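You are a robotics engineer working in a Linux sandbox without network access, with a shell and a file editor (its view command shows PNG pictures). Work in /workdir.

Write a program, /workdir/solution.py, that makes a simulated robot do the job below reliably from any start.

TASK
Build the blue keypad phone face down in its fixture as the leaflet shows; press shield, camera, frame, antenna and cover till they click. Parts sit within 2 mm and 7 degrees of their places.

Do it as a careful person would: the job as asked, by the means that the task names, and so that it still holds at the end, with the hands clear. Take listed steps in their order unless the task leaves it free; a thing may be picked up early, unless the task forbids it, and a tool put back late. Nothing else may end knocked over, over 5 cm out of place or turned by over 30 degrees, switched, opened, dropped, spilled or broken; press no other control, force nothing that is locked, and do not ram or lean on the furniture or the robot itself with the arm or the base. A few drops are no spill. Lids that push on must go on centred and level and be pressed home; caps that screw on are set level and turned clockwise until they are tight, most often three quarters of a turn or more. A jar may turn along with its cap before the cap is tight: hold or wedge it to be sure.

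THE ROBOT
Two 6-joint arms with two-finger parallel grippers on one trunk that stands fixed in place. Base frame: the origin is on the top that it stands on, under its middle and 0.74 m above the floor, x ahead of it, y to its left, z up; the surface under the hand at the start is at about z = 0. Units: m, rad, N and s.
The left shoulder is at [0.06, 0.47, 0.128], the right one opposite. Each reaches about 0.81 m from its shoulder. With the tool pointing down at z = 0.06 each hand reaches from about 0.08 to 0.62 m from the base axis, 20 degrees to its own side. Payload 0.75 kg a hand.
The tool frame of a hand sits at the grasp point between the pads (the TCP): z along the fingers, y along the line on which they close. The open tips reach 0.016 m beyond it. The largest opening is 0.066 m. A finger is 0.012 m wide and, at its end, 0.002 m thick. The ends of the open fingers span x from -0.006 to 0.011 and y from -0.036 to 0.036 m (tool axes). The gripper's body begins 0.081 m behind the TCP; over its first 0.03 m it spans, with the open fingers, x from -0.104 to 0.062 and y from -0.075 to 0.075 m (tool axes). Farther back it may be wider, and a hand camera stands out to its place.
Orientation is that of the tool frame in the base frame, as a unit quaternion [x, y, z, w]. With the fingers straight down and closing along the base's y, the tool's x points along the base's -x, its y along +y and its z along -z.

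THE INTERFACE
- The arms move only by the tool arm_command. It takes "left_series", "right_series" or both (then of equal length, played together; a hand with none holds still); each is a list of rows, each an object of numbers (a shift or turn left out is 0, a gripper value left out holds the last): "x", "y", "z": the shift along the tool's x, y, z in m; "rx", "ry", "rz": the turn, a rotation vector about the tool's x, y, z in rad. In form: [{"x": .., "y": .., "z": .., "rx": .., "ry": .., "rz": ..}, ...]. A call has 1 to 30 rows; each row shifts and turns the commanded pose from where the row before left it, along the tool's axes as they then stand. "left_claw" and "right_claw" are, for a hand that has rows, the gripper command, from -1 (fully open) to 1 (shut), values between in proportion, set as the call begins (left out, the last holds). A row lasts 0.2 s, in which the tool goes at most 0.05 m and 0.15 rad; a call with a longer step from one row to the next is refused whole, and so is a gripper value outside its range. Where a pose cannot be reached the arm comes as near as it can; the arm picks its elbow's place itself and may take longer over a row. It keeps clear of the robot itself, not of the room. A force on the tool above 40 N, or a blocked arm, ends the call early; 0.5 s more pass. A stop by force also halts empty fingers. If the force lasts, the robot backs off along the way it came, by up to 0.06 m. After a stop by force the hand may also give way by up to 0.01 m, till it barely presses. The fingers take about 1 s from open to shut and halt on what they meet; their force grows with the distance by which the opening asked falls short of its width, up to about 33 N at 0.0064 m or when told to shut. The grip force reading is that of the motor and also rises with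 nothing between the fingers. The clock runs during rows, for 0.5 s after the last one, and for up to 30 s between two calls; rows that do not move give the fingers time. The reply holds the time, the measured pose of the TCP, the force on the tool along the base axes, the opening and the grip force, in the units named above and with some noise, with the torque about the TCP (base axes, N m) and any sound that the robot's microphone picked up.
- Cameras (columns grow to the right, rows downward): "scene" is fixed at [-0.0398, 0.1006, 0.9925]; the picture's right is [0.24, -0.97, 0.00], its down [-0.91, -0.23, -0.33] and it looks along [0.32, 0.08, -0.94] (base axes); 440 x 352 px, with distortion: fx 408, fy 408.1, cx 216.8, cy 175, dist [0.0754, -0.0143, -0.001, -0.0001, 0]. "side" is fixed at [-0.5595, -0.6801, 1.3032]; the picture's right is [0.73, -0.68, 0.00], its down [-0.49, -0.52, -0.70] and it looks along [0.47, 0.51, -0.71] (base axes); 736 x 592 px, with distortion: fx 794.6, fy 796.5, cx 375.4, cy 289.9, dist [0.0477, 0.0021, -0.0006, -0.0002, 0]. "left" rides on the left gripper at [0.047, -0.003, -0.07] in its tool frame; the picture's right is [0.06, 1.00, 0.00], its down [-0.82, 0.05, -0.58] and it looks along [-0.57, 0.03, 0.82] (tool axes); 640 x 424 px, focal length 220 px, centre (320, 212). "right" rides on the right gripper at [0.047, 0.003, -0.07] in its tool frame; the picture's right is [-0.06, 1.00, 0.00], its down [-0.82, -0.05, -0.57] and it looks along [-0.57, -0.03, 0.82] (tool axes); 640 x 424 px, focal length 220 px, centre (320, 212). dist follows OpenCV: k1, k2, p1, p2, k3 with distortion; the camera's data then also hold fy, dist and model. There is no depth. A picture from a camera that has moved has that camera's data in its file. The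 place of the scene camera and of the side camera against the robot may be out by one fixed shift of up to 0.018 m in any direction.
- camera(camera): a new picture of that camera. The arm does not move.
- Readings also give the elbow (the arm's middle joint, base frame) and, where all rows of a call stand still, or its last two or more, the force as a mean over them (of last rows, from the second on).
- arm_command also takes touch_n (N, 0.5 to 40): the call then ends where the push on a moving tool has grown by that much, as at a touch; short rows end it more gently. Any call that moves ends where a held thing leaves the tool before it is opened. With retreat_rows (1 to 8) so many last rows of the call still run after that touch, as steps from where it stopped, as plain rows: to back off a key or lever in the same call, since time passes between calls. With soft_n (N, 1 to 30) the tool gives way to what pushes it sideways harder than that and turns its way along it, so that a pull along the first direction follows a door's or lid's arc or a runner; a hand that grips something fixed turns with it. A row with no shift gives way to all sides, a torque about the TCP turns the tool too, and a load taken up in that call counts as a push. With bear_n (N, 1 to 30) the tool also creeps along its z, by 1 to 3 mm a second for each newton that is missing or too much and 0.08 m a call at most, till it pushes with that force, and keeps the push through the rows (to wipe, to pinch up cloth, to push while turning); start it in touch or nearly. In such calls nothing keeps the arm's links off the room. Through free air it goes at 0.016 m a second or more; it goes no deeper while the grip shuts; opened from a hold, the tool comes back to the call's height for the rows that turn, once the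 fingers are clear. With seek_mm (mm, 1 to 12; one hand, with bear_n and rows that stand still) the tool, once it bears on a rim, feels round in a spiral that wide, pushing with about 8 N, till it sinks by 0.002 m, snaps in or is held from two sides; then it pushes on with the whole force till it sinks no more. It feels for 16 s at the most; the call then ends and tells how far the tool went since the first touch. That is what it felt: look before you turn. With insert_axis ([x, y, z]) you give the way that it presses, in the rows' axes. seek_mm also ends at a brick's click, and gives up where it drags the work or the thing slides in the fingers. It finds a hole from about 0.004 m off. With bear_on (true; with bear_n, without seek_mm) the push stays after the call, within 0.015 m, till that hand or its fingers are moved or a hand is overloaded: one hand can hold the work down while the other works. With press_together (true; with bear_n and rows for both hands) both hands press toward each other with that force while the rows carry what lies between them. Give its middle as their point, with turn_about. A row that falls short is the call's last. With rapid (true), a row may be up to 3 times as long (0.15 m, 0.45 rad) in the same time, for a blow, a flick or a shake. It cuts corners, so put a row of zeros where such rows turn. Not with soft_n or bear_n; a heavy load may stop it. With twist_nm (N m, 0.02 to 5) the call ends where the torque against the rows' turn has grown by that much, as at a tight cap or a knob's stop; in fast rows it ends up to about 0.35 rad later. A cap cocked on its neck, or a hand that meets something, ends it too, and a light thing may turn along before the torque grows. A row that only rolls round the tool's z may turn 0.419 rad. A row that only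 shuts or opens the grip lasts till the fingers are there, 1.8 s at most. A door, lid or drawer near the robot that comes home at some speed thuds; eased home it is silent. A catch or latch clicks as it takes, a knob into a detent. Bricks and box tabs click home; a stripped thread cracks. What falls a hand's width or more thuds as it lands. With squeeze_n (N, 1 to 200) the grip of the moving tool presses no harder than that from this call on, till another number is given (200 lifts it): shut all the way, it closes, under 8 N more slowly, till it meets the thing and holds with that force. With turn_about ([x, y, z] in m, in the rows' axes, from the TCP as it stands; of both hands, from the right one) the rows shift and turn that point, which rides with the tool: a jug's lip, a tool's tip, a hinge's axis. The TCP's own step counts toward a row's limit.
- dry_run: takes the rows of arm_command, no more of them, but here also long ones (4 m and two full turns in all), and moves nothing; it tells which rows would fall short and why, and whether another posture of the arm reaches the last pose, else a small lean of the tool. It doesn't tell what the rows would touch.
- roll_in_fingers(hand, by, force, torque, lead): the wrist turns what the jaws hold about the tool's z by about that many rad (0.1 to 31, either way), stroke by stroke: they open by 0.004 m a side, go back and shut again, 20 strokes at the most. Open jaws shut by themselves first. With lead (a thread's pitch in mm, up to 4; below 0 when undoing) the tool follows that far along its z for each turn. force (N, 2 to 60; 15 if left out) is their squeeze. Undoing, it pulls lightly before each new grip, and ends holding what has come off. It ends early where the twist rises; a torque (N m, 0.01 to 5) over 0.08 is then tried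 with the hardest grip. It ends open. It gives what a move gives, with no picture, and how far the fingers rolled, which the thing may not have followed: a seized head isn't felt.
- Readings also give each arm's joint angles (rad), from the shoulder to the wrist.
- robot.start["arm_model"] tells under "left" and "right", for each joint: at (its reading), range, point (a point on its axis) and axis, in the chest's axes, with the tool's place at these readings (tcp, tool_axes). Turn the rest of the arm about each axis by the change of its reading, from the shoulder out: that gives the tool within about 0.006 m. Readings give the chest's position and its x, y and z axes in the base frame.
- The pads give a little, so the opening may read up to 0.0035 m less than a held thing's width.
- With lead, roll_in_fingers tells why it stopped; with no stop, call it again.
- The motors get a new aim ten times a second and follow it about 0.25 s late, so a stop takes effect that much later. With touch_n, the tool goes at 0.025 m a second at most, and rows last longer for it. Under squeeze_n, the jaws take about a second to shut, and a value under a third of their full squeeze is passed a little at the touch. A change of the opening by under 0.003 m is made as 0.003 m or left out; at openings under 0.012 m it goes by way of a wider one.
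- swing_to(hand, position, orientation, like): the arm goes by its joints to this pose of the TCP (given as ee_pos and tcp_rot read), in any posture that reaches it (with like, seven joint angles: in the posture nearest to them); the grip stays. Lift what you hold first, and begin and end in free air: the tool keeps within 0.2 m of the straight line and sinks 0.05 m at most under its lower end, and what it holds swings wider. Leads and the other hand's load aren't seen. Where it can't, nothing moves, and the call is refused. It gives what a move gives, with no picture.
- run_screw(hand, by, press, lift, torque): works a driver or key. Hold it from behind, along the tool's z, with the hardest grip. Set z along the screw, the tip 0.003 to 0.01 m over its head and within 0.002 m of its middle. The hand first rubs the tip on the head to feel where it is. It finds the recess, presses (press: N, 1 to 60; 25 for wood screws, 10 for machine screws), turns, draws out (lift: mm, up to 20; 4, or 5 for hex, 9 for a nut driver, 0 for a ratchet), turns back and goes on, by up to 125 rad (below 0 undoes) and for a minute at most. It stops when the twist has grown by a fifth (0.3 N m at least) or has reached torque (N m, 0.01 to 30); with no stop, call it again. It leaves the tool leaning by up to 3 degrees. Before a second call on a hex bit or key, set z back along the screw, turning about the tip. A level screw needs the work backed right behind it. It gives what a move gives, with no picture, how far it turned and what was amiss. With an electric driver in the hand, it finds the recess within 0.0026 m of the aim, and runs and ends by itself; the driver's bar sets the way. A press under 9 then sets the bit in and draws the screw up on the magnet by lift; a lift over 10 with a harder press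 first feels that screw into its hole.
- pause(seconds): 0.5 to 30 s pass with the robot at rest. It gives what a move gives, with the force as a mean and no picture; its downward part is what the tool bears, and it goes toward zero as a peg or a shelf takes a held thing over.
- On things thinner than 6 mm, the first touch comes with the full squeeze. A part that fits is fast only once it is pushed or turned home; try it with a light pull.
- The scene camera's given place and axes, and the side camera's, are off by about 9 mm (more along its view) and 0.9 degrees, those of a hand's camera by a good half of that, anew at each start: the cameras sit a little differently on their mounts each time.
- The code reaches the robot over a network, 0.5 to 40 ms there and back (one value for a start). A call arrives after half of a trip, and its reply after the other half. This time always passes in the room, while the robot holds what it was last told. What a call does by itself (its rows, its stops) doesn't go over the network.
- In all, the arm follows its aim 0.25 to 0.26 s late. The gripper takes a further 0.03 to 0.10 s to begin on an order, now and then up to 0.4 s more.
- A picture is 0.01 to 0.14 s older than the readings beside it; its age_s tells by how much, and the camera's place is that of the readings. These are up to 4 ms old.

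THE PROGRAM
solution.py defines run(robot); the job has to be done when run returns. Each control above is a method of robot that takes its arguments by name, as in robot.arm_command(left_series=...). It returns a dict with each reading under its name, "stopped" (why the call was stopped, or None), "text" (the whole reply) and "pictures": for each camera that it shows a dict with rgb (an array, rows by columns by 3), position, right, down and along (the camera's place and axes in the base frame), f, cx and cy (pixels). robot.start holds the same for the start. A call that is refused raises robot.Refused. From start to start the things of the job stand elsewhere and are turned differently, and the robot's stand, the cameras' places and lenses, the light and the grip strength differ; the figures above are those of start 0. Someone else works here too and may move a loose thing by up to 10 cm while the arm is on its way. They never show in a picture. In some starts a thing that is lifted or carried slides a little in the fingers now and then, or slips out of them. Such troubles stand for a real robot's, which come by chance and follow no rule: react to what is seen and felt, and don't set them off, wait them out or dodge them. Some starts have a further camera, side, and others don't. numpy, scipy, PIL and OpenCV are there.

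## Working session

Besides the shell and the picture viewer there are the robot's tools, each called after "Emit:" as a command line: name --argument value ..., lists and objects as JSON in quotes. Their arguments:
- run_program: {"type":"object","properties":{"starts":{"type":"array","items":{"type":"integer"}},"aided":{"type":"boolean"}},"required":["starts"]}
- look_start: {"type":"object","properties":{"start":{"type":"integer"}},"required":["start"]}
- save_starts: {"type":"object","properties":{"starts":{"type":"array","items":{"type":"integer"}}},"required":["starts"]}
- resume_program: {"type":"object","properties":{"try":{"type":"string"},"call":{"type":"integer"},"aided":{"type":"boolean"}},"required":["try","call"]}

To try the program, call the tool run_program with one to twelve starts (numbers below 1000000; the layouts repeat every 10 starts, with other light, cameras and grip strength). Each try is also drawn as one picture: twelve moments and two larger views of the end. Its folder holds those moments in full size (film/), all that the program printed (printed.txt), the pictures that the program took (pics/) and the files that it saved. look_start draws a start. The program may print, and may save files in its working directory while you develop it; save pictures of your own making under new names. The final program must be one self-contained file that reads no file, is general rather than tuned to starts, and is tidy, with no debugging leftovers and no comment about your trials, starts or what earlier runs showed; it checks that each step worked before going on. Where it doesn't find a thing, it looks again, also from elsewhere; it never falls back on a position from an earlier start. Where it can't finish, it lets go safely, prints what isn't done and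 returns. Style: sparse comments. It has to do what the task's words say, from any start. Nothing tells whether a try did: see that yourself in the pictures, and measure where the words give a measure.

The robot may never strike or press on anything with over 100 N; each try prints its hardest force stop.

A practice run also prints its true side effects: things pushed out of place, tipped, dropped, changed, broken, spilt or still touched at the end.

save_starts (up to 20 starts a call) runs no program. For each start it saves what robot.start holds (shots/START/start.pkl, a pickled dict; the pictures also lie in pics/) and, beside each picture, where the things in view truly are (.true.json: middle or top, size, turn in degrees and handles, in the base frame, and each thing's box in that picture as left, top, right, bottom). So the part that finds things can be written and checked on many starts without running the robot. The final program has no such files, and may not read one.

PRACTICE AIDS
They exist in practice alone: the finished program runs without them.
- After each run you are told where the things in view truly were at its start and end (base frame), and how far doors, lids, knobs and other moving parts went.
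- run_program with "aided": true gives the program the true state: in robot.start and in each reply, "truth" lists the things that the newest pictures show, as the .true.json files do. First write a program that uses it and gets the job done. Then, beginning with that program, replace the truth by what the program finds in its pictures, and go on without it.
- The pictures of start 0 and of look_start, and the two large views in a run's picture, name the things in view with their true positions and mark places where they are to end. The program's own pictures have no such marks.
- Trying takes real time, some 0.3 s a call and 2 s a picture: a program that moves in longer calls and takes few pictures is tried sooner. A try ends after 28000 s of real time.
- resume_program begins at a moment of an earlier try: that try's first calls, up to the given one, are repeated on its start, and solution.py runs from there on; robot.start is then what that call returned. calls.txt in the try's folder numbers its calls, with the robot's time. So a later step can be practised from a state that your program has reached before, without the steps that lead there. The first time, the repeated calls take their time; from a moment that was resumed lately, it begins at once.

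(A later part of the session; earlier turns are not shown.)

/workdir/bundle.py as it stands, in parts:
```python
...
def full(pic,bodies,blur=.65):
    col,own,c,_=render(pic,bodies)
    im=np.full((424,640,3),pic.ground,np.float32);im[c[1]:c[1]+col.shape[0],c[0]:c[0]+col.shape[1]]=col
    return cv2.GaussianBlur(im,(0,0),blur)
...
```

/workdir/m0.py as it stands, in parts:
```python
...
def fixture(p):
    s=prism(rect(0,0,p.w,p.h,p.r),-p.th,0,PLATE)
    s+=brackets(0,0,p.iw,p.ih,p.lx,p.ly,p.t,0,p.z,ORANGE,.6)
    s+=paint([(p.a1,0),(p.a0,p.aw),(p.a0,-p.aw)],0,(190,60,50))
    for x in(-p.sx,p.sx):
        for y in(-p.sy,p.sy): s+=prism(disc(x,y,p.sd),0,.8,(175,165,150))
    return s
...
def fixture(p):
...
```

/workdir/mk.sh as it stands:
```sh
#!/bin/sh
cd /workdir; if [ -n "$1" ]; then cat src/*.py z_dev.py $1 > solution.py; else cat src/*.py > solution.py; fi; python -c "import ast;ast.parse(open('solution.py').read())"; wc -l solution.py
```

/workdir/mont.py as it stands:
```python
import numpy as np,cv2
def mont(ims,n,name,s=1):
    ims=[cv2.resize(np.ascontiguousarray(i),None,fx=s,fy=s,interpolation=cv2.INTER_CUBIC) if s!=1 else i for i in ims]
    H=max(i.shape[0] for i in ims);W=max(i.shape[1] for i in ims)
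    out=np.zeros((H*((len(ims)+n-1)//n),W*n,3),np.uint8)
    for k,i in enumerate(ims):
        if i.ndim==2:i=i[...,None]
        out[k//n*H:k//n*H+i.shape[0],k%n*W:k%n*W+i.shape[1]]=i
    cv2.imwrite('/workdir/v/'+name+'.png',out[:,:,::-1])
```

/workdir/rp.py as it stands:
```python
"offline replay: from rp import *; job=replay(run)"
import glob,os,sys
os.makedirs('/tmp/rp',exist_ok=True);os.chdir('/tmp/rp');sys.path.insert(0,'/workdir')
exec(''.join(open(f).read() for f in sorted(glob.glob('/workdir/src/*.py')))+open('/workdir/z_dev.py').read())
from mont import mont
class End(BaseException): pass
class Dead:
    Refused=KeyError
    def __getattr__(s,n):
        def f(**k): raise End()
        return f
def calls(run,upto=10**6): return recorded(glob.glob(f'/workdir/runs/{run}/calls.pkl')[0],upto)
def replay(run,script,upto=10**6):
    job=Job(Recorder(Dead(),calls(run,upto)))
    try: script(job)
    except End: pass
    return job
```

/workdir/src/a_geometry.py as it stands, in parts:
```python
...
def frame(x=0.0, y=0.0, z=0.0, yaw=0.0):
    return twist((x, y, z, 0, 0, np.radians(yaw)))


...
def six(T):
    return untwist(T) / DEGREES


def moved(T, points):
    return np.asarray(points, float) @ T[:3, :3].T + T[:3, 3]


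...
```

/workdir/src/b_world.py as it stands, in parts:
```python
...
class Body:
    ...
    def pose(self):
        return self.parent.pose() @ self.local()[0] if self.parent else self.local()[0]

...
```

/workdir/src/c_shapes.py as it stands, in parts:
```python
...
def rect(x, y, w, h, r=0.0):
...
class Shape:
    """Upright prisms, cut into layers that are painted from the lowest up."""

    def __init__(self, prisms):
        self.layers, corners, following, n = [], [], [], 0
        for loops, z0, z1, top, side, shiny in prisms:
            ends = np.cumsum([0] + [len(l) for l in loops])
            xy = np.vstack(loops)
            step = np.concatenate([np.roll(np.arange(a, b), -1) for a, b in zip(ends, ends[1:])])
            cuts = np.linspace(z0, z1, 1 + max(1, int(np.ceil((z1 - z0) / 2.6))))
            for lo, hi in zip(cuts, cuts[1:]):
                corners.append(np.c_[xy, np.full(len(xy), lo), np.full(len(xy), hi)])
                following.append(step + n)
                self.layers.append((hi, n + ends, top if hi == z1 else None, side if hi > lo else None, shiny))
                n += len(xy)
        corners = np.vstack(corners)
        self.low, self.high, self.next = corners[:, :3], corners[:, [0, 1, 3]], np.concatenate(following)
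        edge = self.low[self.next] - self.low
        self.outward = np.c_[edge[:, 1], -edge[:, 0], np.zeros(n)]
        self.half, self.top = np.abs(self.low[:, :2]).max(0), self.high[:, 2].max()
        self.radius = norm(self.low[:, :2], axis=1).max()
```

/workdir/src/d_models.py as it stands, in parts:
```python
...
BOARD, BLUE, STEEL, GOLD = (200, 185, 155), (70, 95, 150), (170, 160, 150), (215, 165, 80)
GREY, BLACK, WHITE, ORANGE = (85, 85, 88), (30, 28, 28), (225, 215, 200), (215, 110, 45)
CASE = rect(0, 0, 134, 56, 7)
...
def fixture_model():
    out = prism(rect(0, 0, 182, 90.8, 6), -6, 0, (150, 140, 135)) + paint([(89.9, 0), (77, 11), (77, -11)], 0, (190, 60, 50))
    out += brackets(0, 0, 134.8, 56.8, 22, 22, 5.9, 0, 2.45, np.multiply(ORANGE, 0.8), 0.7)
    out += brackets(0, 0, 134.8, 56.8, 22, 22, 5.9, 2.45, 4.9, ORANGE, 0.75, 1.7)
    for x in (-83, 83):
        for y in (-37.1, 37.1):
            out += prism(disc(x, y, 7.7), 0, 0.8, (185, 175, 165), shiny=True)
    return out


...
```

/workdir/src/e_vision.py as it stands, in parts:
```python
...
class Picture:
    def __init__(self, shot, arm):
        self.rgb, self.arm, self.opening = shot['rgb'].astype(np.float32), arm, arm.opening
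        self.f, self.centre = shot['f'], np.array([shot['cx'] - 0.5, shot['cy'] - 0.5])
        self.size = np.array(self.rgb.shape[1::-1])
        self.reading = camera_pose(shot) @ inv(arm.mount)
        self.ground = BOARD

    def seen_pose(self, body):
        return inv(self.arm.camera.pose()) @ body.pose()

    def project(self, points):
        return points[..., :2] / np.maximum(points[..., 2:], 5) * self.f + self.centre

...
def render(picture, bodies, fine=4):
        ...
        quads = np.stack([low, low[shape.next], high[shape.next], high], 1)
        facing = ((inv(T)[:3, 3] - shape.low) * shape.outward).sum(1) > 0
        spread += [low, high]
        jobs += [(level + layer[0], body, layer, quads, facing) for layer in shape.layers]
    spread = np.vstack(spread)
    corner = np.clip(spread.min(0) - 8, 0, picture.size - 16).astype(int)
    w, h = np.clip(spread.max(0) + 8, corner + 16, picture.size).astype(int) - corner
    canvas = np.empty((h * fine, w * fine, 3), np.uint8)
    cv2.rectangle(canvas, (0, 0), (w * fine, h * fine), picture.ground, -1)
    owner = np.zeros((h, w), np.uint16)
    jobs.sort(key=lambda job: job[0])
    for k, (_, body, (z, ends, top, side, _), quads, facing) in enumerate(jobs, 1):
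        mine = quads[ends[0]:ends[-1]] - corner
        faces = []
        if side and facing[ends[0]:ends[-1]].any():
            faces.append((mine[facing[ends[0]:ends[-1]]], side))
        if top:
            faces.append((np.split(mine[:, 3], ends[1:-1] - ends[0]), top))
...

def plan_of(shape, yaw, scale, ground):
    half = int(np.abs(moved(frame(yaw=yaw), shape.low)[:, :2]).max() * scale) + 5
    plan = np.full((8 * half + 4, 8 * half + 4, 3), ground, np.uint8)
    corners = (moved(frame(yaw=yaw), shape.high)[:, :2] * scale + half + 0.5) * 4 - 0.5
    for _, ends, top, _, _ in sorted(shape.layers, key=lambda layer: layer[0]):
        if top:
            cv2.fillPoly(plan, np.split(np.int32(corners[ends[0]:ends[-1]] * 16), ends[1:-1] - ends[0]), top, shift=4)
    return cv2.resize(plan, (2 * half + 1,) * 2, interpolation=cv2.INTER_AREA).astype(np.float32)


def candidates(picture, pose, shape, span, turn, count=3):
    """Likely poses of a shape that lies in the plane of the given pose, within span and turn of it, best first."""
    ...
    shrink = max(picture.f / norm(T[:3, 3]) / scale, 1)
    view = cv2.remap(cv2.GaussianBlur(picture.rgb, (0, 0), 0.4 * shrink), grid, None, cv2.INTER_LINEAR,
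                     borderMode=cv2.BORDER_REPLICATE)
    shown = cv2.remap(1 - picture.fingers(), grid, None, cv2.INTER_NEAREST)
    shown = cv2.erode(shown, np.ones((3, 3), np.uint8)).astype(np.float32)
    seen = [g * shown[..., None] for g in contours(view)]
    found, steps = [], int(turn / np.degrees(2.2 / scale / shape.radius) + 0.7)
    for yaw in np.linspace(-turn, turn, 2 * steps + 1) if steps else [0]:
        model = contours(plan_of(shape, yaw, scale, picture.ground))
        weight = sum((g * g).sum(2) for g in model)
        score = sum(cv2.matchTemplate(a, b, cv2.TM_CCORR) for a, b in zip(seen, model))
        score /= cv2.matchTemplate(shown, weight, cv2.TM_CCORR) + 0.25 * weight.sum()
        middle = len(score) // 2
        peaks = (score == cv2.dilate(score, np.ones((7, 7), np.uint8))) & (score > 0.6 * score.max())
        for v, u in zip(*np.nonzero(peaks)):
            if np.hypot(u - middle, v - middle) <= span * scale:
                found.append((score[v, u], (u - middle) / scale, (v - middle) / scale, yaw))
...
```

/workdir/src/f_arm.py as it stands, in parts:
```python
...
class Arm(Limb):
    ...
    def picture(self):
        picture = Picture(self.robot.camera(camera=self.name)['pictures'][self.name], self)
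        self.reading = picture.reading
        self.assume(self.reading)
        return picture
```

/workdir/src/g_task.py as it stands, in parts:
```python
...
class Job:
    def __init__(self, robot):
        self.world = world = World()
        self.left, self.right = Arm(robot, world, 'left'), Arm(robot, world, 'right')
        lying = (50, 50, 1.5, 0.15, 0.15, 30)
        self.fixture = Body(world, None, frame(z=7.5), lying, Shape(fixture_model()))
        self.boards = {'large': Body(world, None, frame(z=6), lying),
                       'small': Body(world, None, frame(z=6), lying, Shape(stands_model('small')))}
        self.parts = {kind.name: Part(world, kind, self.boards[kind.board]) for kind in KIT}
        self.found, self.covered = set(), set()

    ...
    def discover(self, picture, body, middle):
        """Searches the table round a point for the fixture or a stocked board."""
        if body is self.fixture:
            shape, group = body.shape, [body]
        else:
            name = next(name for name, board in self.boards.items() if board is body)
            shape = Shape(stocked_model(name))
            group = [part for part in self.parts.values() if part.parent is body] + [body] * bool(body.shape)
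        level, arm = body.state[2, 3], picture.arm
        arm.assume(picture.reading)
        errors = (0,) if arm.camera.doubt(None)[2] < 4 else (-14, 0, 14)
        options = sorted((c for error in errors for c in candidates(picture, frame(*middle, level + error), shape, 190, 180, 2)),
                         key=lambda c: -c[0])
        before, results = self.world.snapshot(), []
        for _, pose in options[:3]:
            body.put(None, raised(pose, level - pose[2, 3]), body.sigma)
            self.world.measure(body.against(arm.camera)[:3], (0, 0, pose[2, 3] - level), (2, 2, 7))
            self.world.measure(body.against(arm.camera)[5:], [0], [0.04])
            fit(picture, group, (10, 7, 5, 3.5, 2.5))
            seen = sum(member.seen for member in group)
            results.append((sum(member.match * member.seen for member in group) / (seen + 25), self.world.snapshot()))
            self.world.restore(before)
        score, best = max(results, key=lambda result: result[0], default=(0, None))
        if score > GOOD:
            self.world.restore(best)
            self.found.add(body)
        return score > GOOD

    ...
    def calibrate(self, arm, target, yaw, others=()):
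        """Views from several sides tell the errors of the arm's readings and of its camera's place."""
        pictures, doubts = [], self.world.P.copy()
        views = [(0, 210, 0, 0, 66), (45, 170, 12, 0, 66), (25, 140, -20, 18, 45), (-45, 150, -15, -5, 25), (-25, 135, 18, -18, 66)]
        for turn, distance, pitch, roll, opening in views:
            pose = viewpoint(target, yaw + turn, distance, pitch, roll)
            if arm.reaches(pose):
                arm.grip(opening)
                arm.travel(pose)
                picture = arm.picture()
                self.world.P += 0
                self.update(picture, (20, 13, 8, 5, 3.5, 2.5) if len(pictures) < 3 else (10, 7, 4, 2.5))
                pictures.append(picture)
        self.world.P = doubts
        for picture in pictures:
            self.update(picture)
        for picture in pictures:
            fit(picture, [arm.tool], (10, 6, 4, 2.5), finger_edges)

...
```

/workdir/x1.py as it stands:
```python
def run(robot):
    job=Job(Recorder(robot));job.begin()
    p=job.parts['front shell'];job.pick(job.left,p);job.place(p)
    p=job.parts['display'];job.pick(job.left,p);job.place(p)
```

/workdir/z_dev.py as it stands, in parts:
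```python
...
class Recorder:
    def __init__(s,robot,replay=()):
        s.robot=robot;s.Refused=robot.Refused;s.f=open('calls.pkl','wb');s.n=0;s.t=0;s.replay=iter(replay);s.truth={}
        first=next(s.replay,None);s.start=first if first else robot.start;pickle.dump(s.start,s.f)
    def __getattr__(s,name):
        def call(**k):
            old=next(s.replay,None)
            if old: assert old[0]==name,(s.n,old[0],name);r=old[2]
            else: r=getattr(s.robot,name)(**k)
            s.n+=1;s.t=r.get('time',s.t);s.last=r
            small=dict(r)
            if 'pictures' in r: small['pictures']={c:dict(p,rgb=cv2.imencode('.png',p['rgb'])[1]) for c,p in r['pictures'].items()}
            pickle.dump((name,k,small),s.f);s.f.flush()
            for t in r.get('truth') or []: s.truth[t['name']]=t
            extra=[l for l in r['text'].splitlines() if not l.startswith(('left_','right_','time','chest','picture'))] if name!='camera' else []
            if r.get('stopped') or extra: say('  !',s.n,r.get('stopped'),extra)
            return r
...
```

View /workdir/v/a.png

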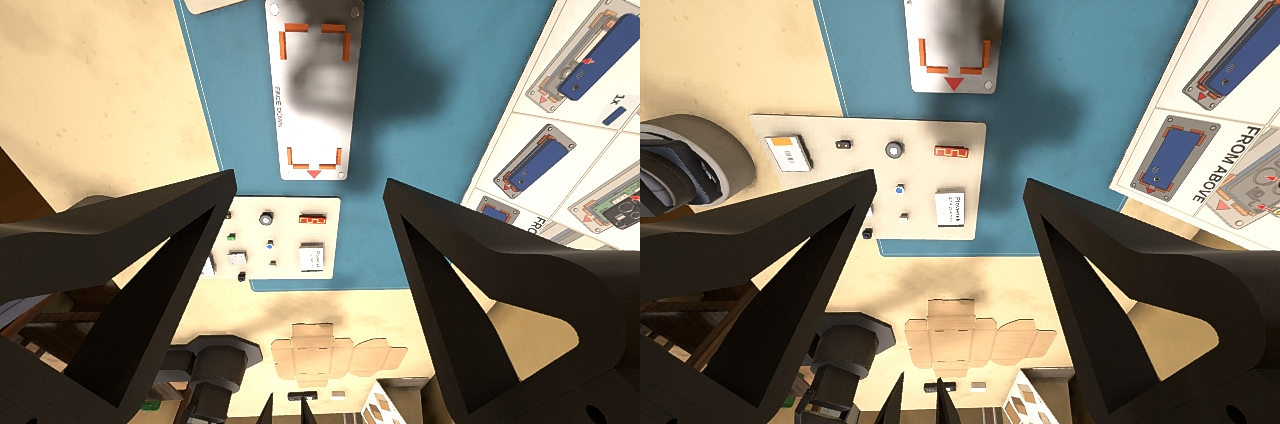

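```bash
cd /workdir && cat > ed.py <<'E'
def sub(f,a,b,n=1):
    import glob
    p=glob.glob(f'/workdir/src/{f}*.py')[0] if len(f)==1 else '/workdir/'+f
    s=open(p).read();assert s.count(a)>=1,('missing',a[:60]);assert n==0 or s.count(a)==n,('count',s.count(a),a[:60]);open(p,'w').write(s.replace(a,b))
E
python - <<'E'
from ed import sub
sub('c','''    def __init__(self, prisms):
        self.layers, corners, following, n = [], [], [], 0
''','''    def __init__(self, prisms, ground=None):
        self.ground, self.layers, corners, following, n = ground, [], [], [], 0
''')
sub('d',"GREY, BLACK,","MAT, PLATE = (60, 120, 135), (150, 140, 135)\nGREY, BLACK,")
sub('d',"-6, 0, (150, 140, 135))","-6, 0, PLATE, shiny=True)")
sub('e',"        self.ground = BOARD\n","")
sub('e',"picture.ground, -1)\n","""BOARD, -1)
    for body in bodies:
        if body.shape.ground:
            apron = np.c_[rect(0, 0, *(2 * body.shape.half + 14)), np.full(4, body.shape.low[0, 2])]
            apron = picture.project(moved(picture.seen_pose(body), apron)) - corner
            cv2.fillPoly(canvas, [np.int32(apron * fine)], body.shape.ground)
""")
sub('e',"def plan_of(shape, yaw, scale, ground):","def plan_of(shape, yaw, scale):")
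sub('e',"3), ground, np.uint8)","3), shape.ground or BOARD, np.uint8)")
sub('e',"plan_of(shape, yaw, scale, picture.ground)","plan_of(shape, yaw, scale)")
sub('g',"Shape(fixture_model()))","Shape(fixture_model(), MAT))")
sub('g',"shape, group = body.shape, [body]","shape, group = Shape(fixture_model(), PLATE), [body]")
sub('g',"                self.world.P += 0\n","")
sub('z_dev.py',"'picture'))]","'picture','left joints','right joints'))]")
E
cat > t17.py <<'E'
from rp import *
C=list(calls('010_start0'))
job=Job(Recorder(Dead(),C));a=job.left;pic=Picture(C[3][2]['pictures']['left'],a)
for e in(-14,0,14):
    t=time.time();print(e,[(round(s,2),six(T)) for s,T in candidates(pic,frame(310,170,7.5+e),Shape(fixture_model(),PLATE),190,180,3)],time.time()-t)
print(job.discover(pic,job.fixture,(310,170)),job.fixture.match,six(job.fixture.pose()))
E
python t17.py; ./mk.sh x1.py
```

```text
-14 [(np.float32(0.47), array([303.33, 176.67,  -6.5 ,   0.  ,   0.  , -87.91])), (np.float32(0.45), array([303.33, 176.67,  -6.5 ,   0.  ,   0.  ,  92.09])), (np.float32(0.26), array([273.33, 300.  ,  -6.5 ,   0.  ,   0.  , -16.74]))] 0.7753360271453857
0 [(np.float32(0.53), array([303.33, 180.  ,   7.5 ,   0.  ,   0.  , -87.91])), (np.float32(0.52), array([303.33, 180.  ,   7.5 ,   0.  ,   0.  ,  92.09])), (np.float32(0.26), array([250.  ,  13.33,   7.5 ,   0.  ,   0.  , 163.26]))] 0.7712714672088623
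14 [(np.float32(0.39), array([303.33, 183.33,  21.5 ,   0.  ,   0.  ,  92.09])), (np.float32(0.38), array([303.33, 183.33,  21.5 ,   0.  ,   0.  , -87.91])), (np.float32(0.28), array([246.67,  16.67,  21.5 ,   0.  ,   0.  , 171.63]))] 0.7532141208648682
True 0.6875202 [311.27 173.2    7.59  -0.     0.01 -87.98]
1079 solution.py
```

Emit:
run_program --starts '[0,2]' --aided true

```text
start 0: the program ran to its end; ended at 130 s after 91 calls; force stops 0; side effects: none; picture: runs/011_start0/film.png
truly, at the start (base frame, m): front shell middle [0.216, 0.339, 0.018], turned -75.0 degrees; green main board middle [0.298, 0.358, 0.015], turned -79.0 degrees; display module middle [0.109, 0.008, 0.015], turned -88.0 degrees; key sheet middle [0.108, -0.084, 0.016], turned -94.0 degrees; earpiece middle [0.178, 0.021, 0.015], turned -91.0 degrees; microphone middle [0.177, -0.023, 0.015], turned -91.0 degrees; ringer speaker middle [0.238, 0.016, 0.016], turned -91.0 degrees; vibration motor middle [0.237, -0.04, 0.016], turned -91.0 degrees; torch lamp middle [0.236, -0.09, 0.016], turned -91.0 degrees; white battery middle [0.306, -0.073, 0.016], turned -88.0 degrees; shield can middle [0.176, -0.073, 0.015], turned -87.0 degrees; camera module middle [0.175, -0.121, 0.018], turned -91.0 degrees; inner frame middle [0.38, 0.377, 0.011], turned -76.0 degrees; antenna block middle [0.308, 0.015, 0.016], turned -94.0 degrees; back cover middle [0.462, 0.396, 0.011], turned -78.0 degrees; parts board middle [0.211, -0.045, 0.007], turned -91.0 degrees
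truly, at the end (base frame, m): front shell middle [0.31, 0.17, 0.013], turned -90.0 degrees; green main board middle [0.298, 0.358, 0.015], turned -79.0 degrees; display module middle [0.31, 0.14, 0.012], turned -89.0 degrees; key sheet middle [0.108, -0.084, 0.016], turned -94.0 degrees; earpiece middle [0.178, 0.021, 0.015], turned -91.0 degrees; microphone middle [0.177, -0.023, 0.015], turned -91.0 degrees; ringer speaker middle [0.238, 0.016, 0.016], turned -91.0 degrees; vibration motor middle [0.237, -0.04, 0.016], turned -91.0 degrees; torch lamp middle [0.236, -0.09, 0.016], turned -91.0 degrees; white battery middle [0.306, -0.073, 0.016], turned -88.0 degrees; shield can middle [0.176, -0.073, 0.015], turned -87.0 degrees; camera module middle [0.175, -0.121, 0.018], turned -91.0 degrees; inner frame middle [0.38, 0.377, 0.011], turned -76.0 degrees; antenna block middle [0.308, 0.015, 0.016], turned -94.0 degrees; back cover middle [0.462, 0.396, 0.011], turned -78.0 degrees; brown mailer left inner wall middle [0.308, -0.354, 0.002], turned to 0.0 degrees (shut 90.0, open 0.0)
truly, parts that move: brown mailer left inner wall turns from 90 (shut) to 0 (open) degrees: 0 at the start, 0 to 0 on the way, 0 at the end

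start 2: the program ran to its end; ended at 148 s after 102 calls; force stops 0; side effects: none; picture: runs/011_start2/film.png
truly, at the start (base frame, m): front shell middle [0.231, 0.444, 0.018], turned -89.0 degrees; green main board middle [0.315, 0.442, 0.015], turned -93.0 degrees; display module middle [0.159, -0.067, 0.015], turned -74.0 degrees; key sheet middle [0.18, -0.156, 0.016], turned -80.0 degrees; earpiece middle [0.222, -0.038, 0.015], turned -77.0 degrees; microphone middle [0.232, -0.081, 0.015], turned -77.0 degrees; ringer speaker middle [0.281, -0.028, 0.016], turned -77.0 degrees; vibration motor middle [0.294, -0.083, 0.016], turned -77.0 degrees; torch lamp middle [0.305, -0.131, 0.016], turned -77.0 degrees; white battery middle [0.369, -0.098, 0.016], turned -74.0 degrees; shield can middle [0.243, -0.129, 0.015], turned -73.0 degrees; camera module middle [0.254, -0.176, 0.018], turned -77.0 degrees; inner frame middle [0.399, 0.441, 0.011], turned -90.0 degrees; antenna block middle [0.349, -0.012, 0.016], turned -80.0 degrees; back cover middle [0.483, 0.439, 0.011], turned -92.0 degrees; parts board middle [0.27, -0.094, 0.007], turned -77.0 degrees
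truly, at the end (base frame, m): front shell middle [0.31, 0.17, 0.013], turned -90.0 degrees; green main board middle [0.315, 0.442, 0.015], turned -93.0 degrees; display module middle [0.31, 0.14, 0.012], turned -90.0 degrees; key sheet middle [0.18, -0.156, 0.016], turned -80.0 degrees; earpiece middle [0.222, -0.038, 0.015], turned -77.0 degrees; microphone middle [0.232, -0.081, 0.015], turned -77.0 degrees; ringer speaker middle [0.281, -0.028, 0.016], turned -77.0 degrees; vibration motor middle [0.294, -0.083, 0.016], turned -77.0 degrees; torch lamp middle [0.305, -0.131, 0.016], turned -77.0 degrees; white battery middle [0.369, -0.098, 0.016], turned -74.0 degrees; shield can middle [0.243, -0.129, 0.015], turned -73.0 degrees; camera module middle [0.254, -0.176, 0.018], turned -77.0 degrees; inner frame middle [0.399, 0.441, 0.011], turned -90.0 degrees; antenna block middle [0.349, -0.012, 0.016], turned -80.0 degrees; back cover middle [0.483, 0.439, 0.011], turned -92.0 degrees; brown mailer left inner wall middle [0.308, -0.354, 0.002], turned to 0.0 degrees (shut 90.0, open 0.0)
truly, parts that move: brown mailer left inner wall turns from 90 (shut) to 0 (open) degrees: 0 at the start, 0 to 0 on the way, 0 at the end
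```

```bash
cd /workdir && cut -c1-260 runs/011_start0/dev.txt
```

```text
  go 1 t=4 True [ 260. -330.  140.] [ 0.32  2.3  -0.67  1.1  -1.3   0.  ]
  go 2 t=7 True [310.  184.5 198.4] [ 1.76 -2.06 -0.79  0.16  0.16 -0.  ]
discover 3 True [311.71 172.87   7.58  -0.     0.01 -88.08]
  look 3 l fixt 0.68/346
  grip 4 66 ->66.1 0.0
  go 5 t=12 True [311.71 171.37 127.58] [-1.28 -0.51 -1.1  -0.17  0.15  0.34]
  look 6 l fixt 0.65/445
  grip 7 66 ->66.1 0.1
  go 8 t=15 True [306.4  178.18  88.59] [ 0.54  2.93  1.26  0.38 -0.1  -0.  ]
  look 9 l fixt 0.67/589
  grip 10 45 ->46.8 0.1
  go 11 t=19 True [310.54 137.8   48.21] [-2.07  1.33 -3.31  0.1   0.46 -0.04]
  look 12 l fixt 0.72/534
  grip 13 25 ->25.2 0.0
  go 14 t=24 True [295.11 148.72  62.98] [ 1.55  1.95 -0.34  0.01 -0.18  0.1 ]
  look 15 l fixt 0.74/562
  grip 16 66 ->65.8 0.0
  go 17 t=28 True [323.88 164.96  54.74] [ 1.73  2.79  3.41  0.47 -0.28 -0.54]
  look 18 l fixt 0.65/507
  look 18 l fixt 0.64/444
  look 18 l fixt 0.68/577
  look 18 l fixt 0.72/536
  look 18 l fixt 0.74/561
  look 18 l fixt 0.65/500
calibrated left [ -0.47  11.85  -6.47  -7.27 -28.93 -26.49] [ 3.28 -1.93 -2.42 -0.09  0.17 -0.06] [-0.75  0.56 -0.17  0.12 -0.13  0.01] [ 0.05  0.18 -1.22 -0.06 -0.41  0.02] doubt [0.37 0.32 0.21 0.21 0.22 0.15] fingers 0.8812673
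  go 19 t=31 True [350.  404.5 198.4] [ 1.67 -2.79  2.48  0.49 -0.84 -0.19]
discover 20 True [347.21 369.67   5.91  -0.08   0.05 -76.42]
  look 20 l fixt 0.65/500 front  0.68/292 main b 0.28/242 inner  0.42/331 back c 0.45/196
  go 21 t=36 True [330. 340. 150.] [ 0.96 -0.89 -0.95 -0.23 -0.02  0.2 ]
  go 22 t=39 True [280.  -84.5 198.4] [-1.7   1.54  1.7   0.16 -0.    0.  ]
discover 23 True [205.02 -39.96   5.67   0.     0.   -90.33]
  look 23 r fixt 0.65/500 batter 0.16/54 antenn 0.19/79
  grip 24 66 ->66.1 0.0
  go 25 t=45 True [185.41 -58.51 125.67] [ 0.69  1.64  1.04 -0.36 -0.11  0.16]
  look 26 r fixt 0.62/237 stands 0.83/61 front  0.76/126 displa 0.48/68 key sh 0.88/304 microp 0.89/19 earpie 0.93/16 shield 0.80/86 camera 0.66/40 torch 0.91/26 motor 0.81/19 ringer 0.80/42 batter 0.87/132
  grip 27 66 ->66.1 0.0
  go 28 t=49 True [188.78 -66.46  86.68] [ 2.62  1.26  1.37  0.14 -0.39  0.12]
  look 29 r fixt 0.60/130 stands 0.75/177 displa 0.71/82 key sh 0.88/263 microp 0.69/22 earpie 0.91/18 shield 0.74/84 camera 0.76/72 torch 0.85/48 motor 0.69/27 ringer 0.85/40 batter 0.92/114 antenn 0.81/125
  grip 30 45 ->45.9 0.1
  go 31 t=53 True [195.23 -26.39  46.31] [-1.08 -1.7  -3.39 -0.03  1.05  0.11]
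  look 32 r stands 0.78/135 key sh 0.91/312 microp 0.71/32 earpie 0.87/34 shield 0.61/104 camera 0.81/55 torch 0.88/57 motor 0.59/47 batter 0.89/190
  grip 33 25 ->26.0 0.0
  go 34 t=58 True [207.32 -40.93  61.07] [-0.01  1.83  0.28 -0.04 -0.17 -0.24]
  look 35 r fixt 0.69/51 stands 0.44/138 displa 0.65/254 key sh 0.86/80 microp 0.85/33 earpie 0.87/37 shield 0.78/93 camera 0.89/62 torch 0.89/31 motor 0.59/24 antenn 0.83/79
  grip 36 66 ->66.1 0.1
  go 37 t=62 True [175.32 -49.17  52.83] [ 0.49 -0.13 -0.49 -0.15 -0.26 -0.09]
  look 38 r fixt 0.62/219 stands 0.64/153 displa 0.66/280 key sh 0.84/244 microp 0.74/35 earpie 0.93/6 main b 0.60/23 shield 0.79/130 camera 0.79/109 torch 0.91/32 motor 0.68/20 ringer 0.85/34 batter 0.88/56 antenn 0.66/37
  look 38 r fixt 0.59/252 stands 0.85/67 front  0.78/126 displa 0.57/79 key sh 0.88/296 microp 0.90/20 earpie 0.93/19 shield 0.80/85 camera 0.67/40 torch 0.91/27 motor 0.80/18 ringer 0.76/41 batter 0.87/134 antenn 0.77/9
  look 38 r fixt 0.63/112 stands 0.73/180 displa 0.73/83 key sh 0.88/259 microp 0.68/21 earpie 0.92/19 shield 0.75/84 camera 0.74/68 torch 0.86/50 motor 0.69/28 ringer 0.84/40 batter 0.91/115 antenn 0.82/123
  look 38 r stands 0.80/132 key sh 0.91/316 microp 0.74/34 earpie 0.86/34 shield 0.58/103 camera 0.79/53 torch 0.87/56 motor 0.59/47 batter 0.88/184
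  look 38 r fixt 0.65/52 stands 0.48/136 displa 0.66/255 key sh 0.85/83 microp 0.85/33 earpie 0.89/37 shield 0.74/92 camera 0.88/61 torch 0.89/34 motor 0.59/23 antenn 0.82/82
  look 38 r fixt 0.63/223 stands 0.63/152 displa 0.67/280 key sh 0.82/241 microp 0.73/36 main b 0.62/22 shield 0.80/128 camera 0.78/105 torch 0.92/32 motor 0.68/20 ringer 0.86/34 batter 0.89/56 antenn 0.68/39
calibrated right [-5.42 -1.59  0.67  3.72  4.81  8.66] [  0.33  -3.26 -13.58  -0.31  -0.02   0.26] [ 0.15 -0.6  -0.51 -0.03  0.    0.  ] [ 2.36  0.94  2.1  -0.19  0.33  0.12] doubt [0.43 0.35 0.23 0.2  0.23 0.15] fingers 0.8730215
  go 39 t=67 True [ 260. -330.  140.] [-1.9   4.42  2.4   0.66 -1.36 -0.24]
PICK 39 t=67 ['left', 'front shell']
  grip 40 66.0 ->65.8 0.1
  go 41 t=70 True [221.16 338.29  42.6 ] [-0.89  1.03 -0.87  0.17 -0.08  0.21]
  look 42 l fixt 0.68/353 stands 0.49/169 front  0.67/993 main b 0.73/391 inner  0.84/290
      tips->part [  1.86  -1.57 -28.78  -0.19   0.05  -0.05] seat->part [-169.03  -93.04    4.58   -0.01   -0.09   14.91] open 65.8 F [ 0.5 -0.5  1.2] true [-4.97  0.87  0.45] -75.0 0
  settle 43 True 1 [-0.12  1.01 -0.53  0.25  0.28  0.06] sag [ 2.51 -5.15 -3.45  6.66  5.18 -4.21]
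  look 44 l fixt 0.69/362 stands 0.49/170 front  0.64/1057 main b 0.73/455 inner  0.92/145
      tips->part [  1.31  -1.38 -14.35  -0.22  -0.29  -0.05] seat->part [-168.82  -92.93    4.53    0.01   -0.07   14.91] open 65.8 F [1.2 0.4 2.1] true [-4.9   1.13  0.51] -75.0 0
  settle 45 True 1 [ 0.13  0.15  0.33  0.12  0.45 -0.12] sag [ 2.51 -5.15 -3.45  6.66  5.18 -4.21]
  grip 46 0 ->55.2 11.8
  go 47 t=76 True [220.57 337.55  36.21] [ 0.22  1.36  2.61  0.62 -0.39  0.02]
  look 48 l fixt 0.72/237 stands 0.60/143 front  0.59/1088 main b 0.73/413 inner  0.86/268
      tips->part [ 0.82  0.   -1.68  0.3  -0.15  0.03] seat->part [-169.1   -91.45   29.13    0.89   -0.28   14.93] open 55.2 F [-0.1  0.1 -3.4] true [-4.2   1.88 -0.12] -75.0 1
PLACE 48 t=76 ['front shell']
  go 49 t=79 True [313.03 169.56  23.35] [-2.1  -0.83 -3.38 -0.01  0.43 -0.1 ]
  look 50 l fixt 0.60/290 stands 0.65/98 front  0.52/1100 ringer 0.85/41 batter 0.81/62 antenn 0.82/75
      tips->part [ 0.77  0.02 -1.63  0.26 -0.29  0.03] seat->part [-4.41 -0.78 11.2   0.01  0.18 -0.04] open 55.2 F [ 0.3 -0.5  1.4] true [-3.48  0.85 -0.8 ] -90.0 1
  settle 52 True 2 [ 0.21  0.93  0.05  0.11 -0.02  0.18] sag [ 2.2  -9.27 -4.15 13.47  3.48 -9.72]
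  look 53 l fixt 0.60/289 stands 0.65/105 front  0.51/1107 ringer 0.87/41 batter 0.82/68 antenn 0.77/69
      tips->part [ 0.8   0.03 -1.63  0.25 -0.27  0.03] seat->part [-1.33  1.15  9.01  0.13  0.09  0.15] open 55.2 F [0.4 0.2 1.4] true [-3.49  0.91 -0.56] -90.0 0
  settle 55 True 2 [ 0.07  0.2  -0.17 -0.    0.09  0.03] sag [ -0.26 -11.4    1.16  12.07  -3.69 -12.02]
  look 56 l fixt 0.62/328 stands 0.68/108 front  0.54/1095 ringer 0.87/41 batter 0.77/54 antenn 0.80/69
      tips->part [ 0.78  0.03 -1.62  0.28 -0.27  0.04] seat->part [-1.45  0.46  5.81  0.08  0.21 -0.1 ] open 55.2 F [ 0.3 -0.1  1. ] true [-2.82 -0.23 -0.37] -90.0 1
  go 57 t=88 True [313.34 169.56   7.69] [ 0.24  0.22  2.26  0.03 -0.08  0.02]
  look 58 l fixt 0.68/408 stands 0.63/104 front  0.58/1111 ringer 0.86/47 batter 0.81/69 antenn 0.78/73
      tips->part [ 0.85  0.03 -1.64  0.26 -0.33  0.04] seat->part [-1.02  0.3   0.59  0.04 -0.12  0.  ] open 55.2 F [-1.6  0.3  7.3] true [-3.75  0.15 -0.13] -90.0 0
  grip 59 59.0 ->59.1 0.2
  go 60 t=91 True [313.35 170.25  35.64] [-0.7   1.27 -0.3   0.33  0.36 -0.16]
  look 61 l fixt 0.68/392 stands 0.63/101 front  0.59/1029 ringer 0.88/44 batter 0.83/63 antenn 0.82/64
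      tips->part [  3.21  -1.14 -27.46  -0.36  -0.61   0.27] seat->part [-0.44  0.25  0.39 -0.19 -0.13 -0.03] open 59.4 F [ 1.  -0.4 -3.1] true [-3.69  0.67  0.07] -90.0 0
PICK 61 t=91 ['left', 'display']
  grip 62 46.0 ->47.3 0.1
  go 63 t=96 True [111.79   9.61  43.06] [-2.63  0.58 -6.89  0.42  0.89 -0.65]
  look 64 l stands 0.64/77 displa 0.50/223 key sh 0.82/217 earpie 0.76/55 shield 0.81/20 camera 0.88/32 ringer 0.82/105 antenn 0.43/16
      tips->part [  5.52  -0.56 -23.9   -0.39  -0.66   0.41] seat->part [ 131.42 -201.05    3.66   -0.08    0.15    1.99] open 47.3 F [0.7 1.  0.9] true [-2.93 -0.75 -0.84] -88.0 0
  settle 66 True 2 [-0.29  0.21 -0.13 -0.08  0.01 -0.06] sag [  1.77 -18.26  -6.92  19.94   2.51  -8.88]
  look 67 l stands 0.55/72 displa 0.52/259 key sh 0.77/231 earpie 0.85/63 shield 0.77/15 camera 0.85/30 ringer 0.79/83
      tips->part [ 1.79 -0.3  -9.92 -0.04 -0.02  0.  ] seat->part [ 131.39 -201.06    3.65   -0.07    0.15    1.92] open 47.3 F [-0.5 -0.4  0.9] true [-2.87 -0.8  -0.84] -88.0 0
  settle 68 True 1 [-0.05  0.09 -0.31  0.03  0.18  0.01] sag [  1.77 -18.26  -6.92  19.94   2.51  -8.88]
  grip 69 0 ->35.3 11.6
  go 70 t=104 True [111.04   9.96  34.89] [-0.61 -0.59 -1.46 -0.15  0.17  0.19]
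  look 71 l stands 0.45/95 displa 0.52/254 key sh 0.79/222 earpie 0.82/55 ringer 0.77/91
      tips->part [2.23 0.04 1.29 0.23 0.73 0.09] seat->part [ 130.26 -202.38   24.43    0.2     1.55    2.03] open 35.3 F [ 1.3 -0.6 -2.2] true [-2.57 -0.97 -0.6 ] -88.0 0
PLACE 71 t=104 ['display']
  go 72 t=106 True [313.49 141.45  22.32] [ 1.31 -0.22  3.26 -0.09 -0.44  0.25]
  look 73 l fixt 0.71/225 stands 0.76/48 front  0.58/601 displa 0.71/257 motor 0.86/8 batter 0.76/65 antenn 0.83/73
      tips->part [1.49 0.02 0.25 0.38 3.76 0.28] seat->part [-0.88  0.21 16.15  0.2   2.73  0.48] open 35.3 F [-0.3 -1.   2.8] true [-2.76 -0.15 -2.75] -90.0 2
  settle 78 True 5 [-0.01  0.4   0.12  0.08 -0.24  0.21] sag [  3.15 -11.36  -1.71  14.16  -0.97  -4.25]
  look 79 l fixt 0.71/231 stands 0.74/52 front  0.62/616 displa 0.65/263 motor 0.90/7 batter 0.82/67 antenn 0.83/74
      tips->part [ 1.68  0.04 -0.12  0.48  3.87  0.31] seat->part [-1.09  0.37  8.71  0.27 -0.07  0.18] open 35.3 F [ 0.5 -0.4  1.7] true [-2.95 -0.41 -1.31] -90.0 1
  settle 85 True 6 [-0.13 -0.04 -0.29 -0.04 -0.05 -0.25] sag [  0.61 -10.05   0.27  12.67  -1.46  -9.55]
  look 86 l fixt 0.71/234 stands 0.67/57 front  0.65/651 displa 0.65/255 motor 0.85/9 batter 0.78/66 antenn 0.82/74
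      tips->part [ 1.78  0.04 -0.34  0.47  4.32  0.33] seat->part [-1.08  0.29  2.55  0.03  0.36 -0.34] open 35.3 F [ 0.2 -1.   4.1] true [-2.88  0.56 -1.14] -90.0 1
  go 87 t=126 True [313.57 141.15   8.3 ] [ 1.04  0.4   2.27 -0.11  0.01  0.01]
  look 88 l fixt 0.70/232 stands 0.75/55 front  0.65/687 displa 0.65/260 motor 0.85/9 batter 0.81/67 antenn 0.82/76
      tips->part [ 1.86  0.04 -0.5   0.47  4.5   0.36] seat->part [-0.5   0.48  0.6   0.01  0.26 -0.11] open 35.3 F [-1.   0.5  9.5] true [-3.13  0.14 -0.2 ] -90.0 0
  grip 89 39.0 ->38.6 0.0
  go 90 t=130 True [313.65 140.35  38.01] [-1.27  1.34 -0.56  0.48  0.33  0.05]
  look 91 l fixt 0.70/232 stands 0.74/53 front  0.71/597 displa 0.69/227 batter 0.83/51 antenn 0.81/68
      tips->part [  1.61  -1.69 -27.6   -0.02   4.92   0.88] seat->part [-0.08 -0.02  0.2  -0.1   0.88  0.47] open 39.2 F [ 0.2  1.3 -2.1] true [-3.67  0.55  0.19] -89.0 0
```

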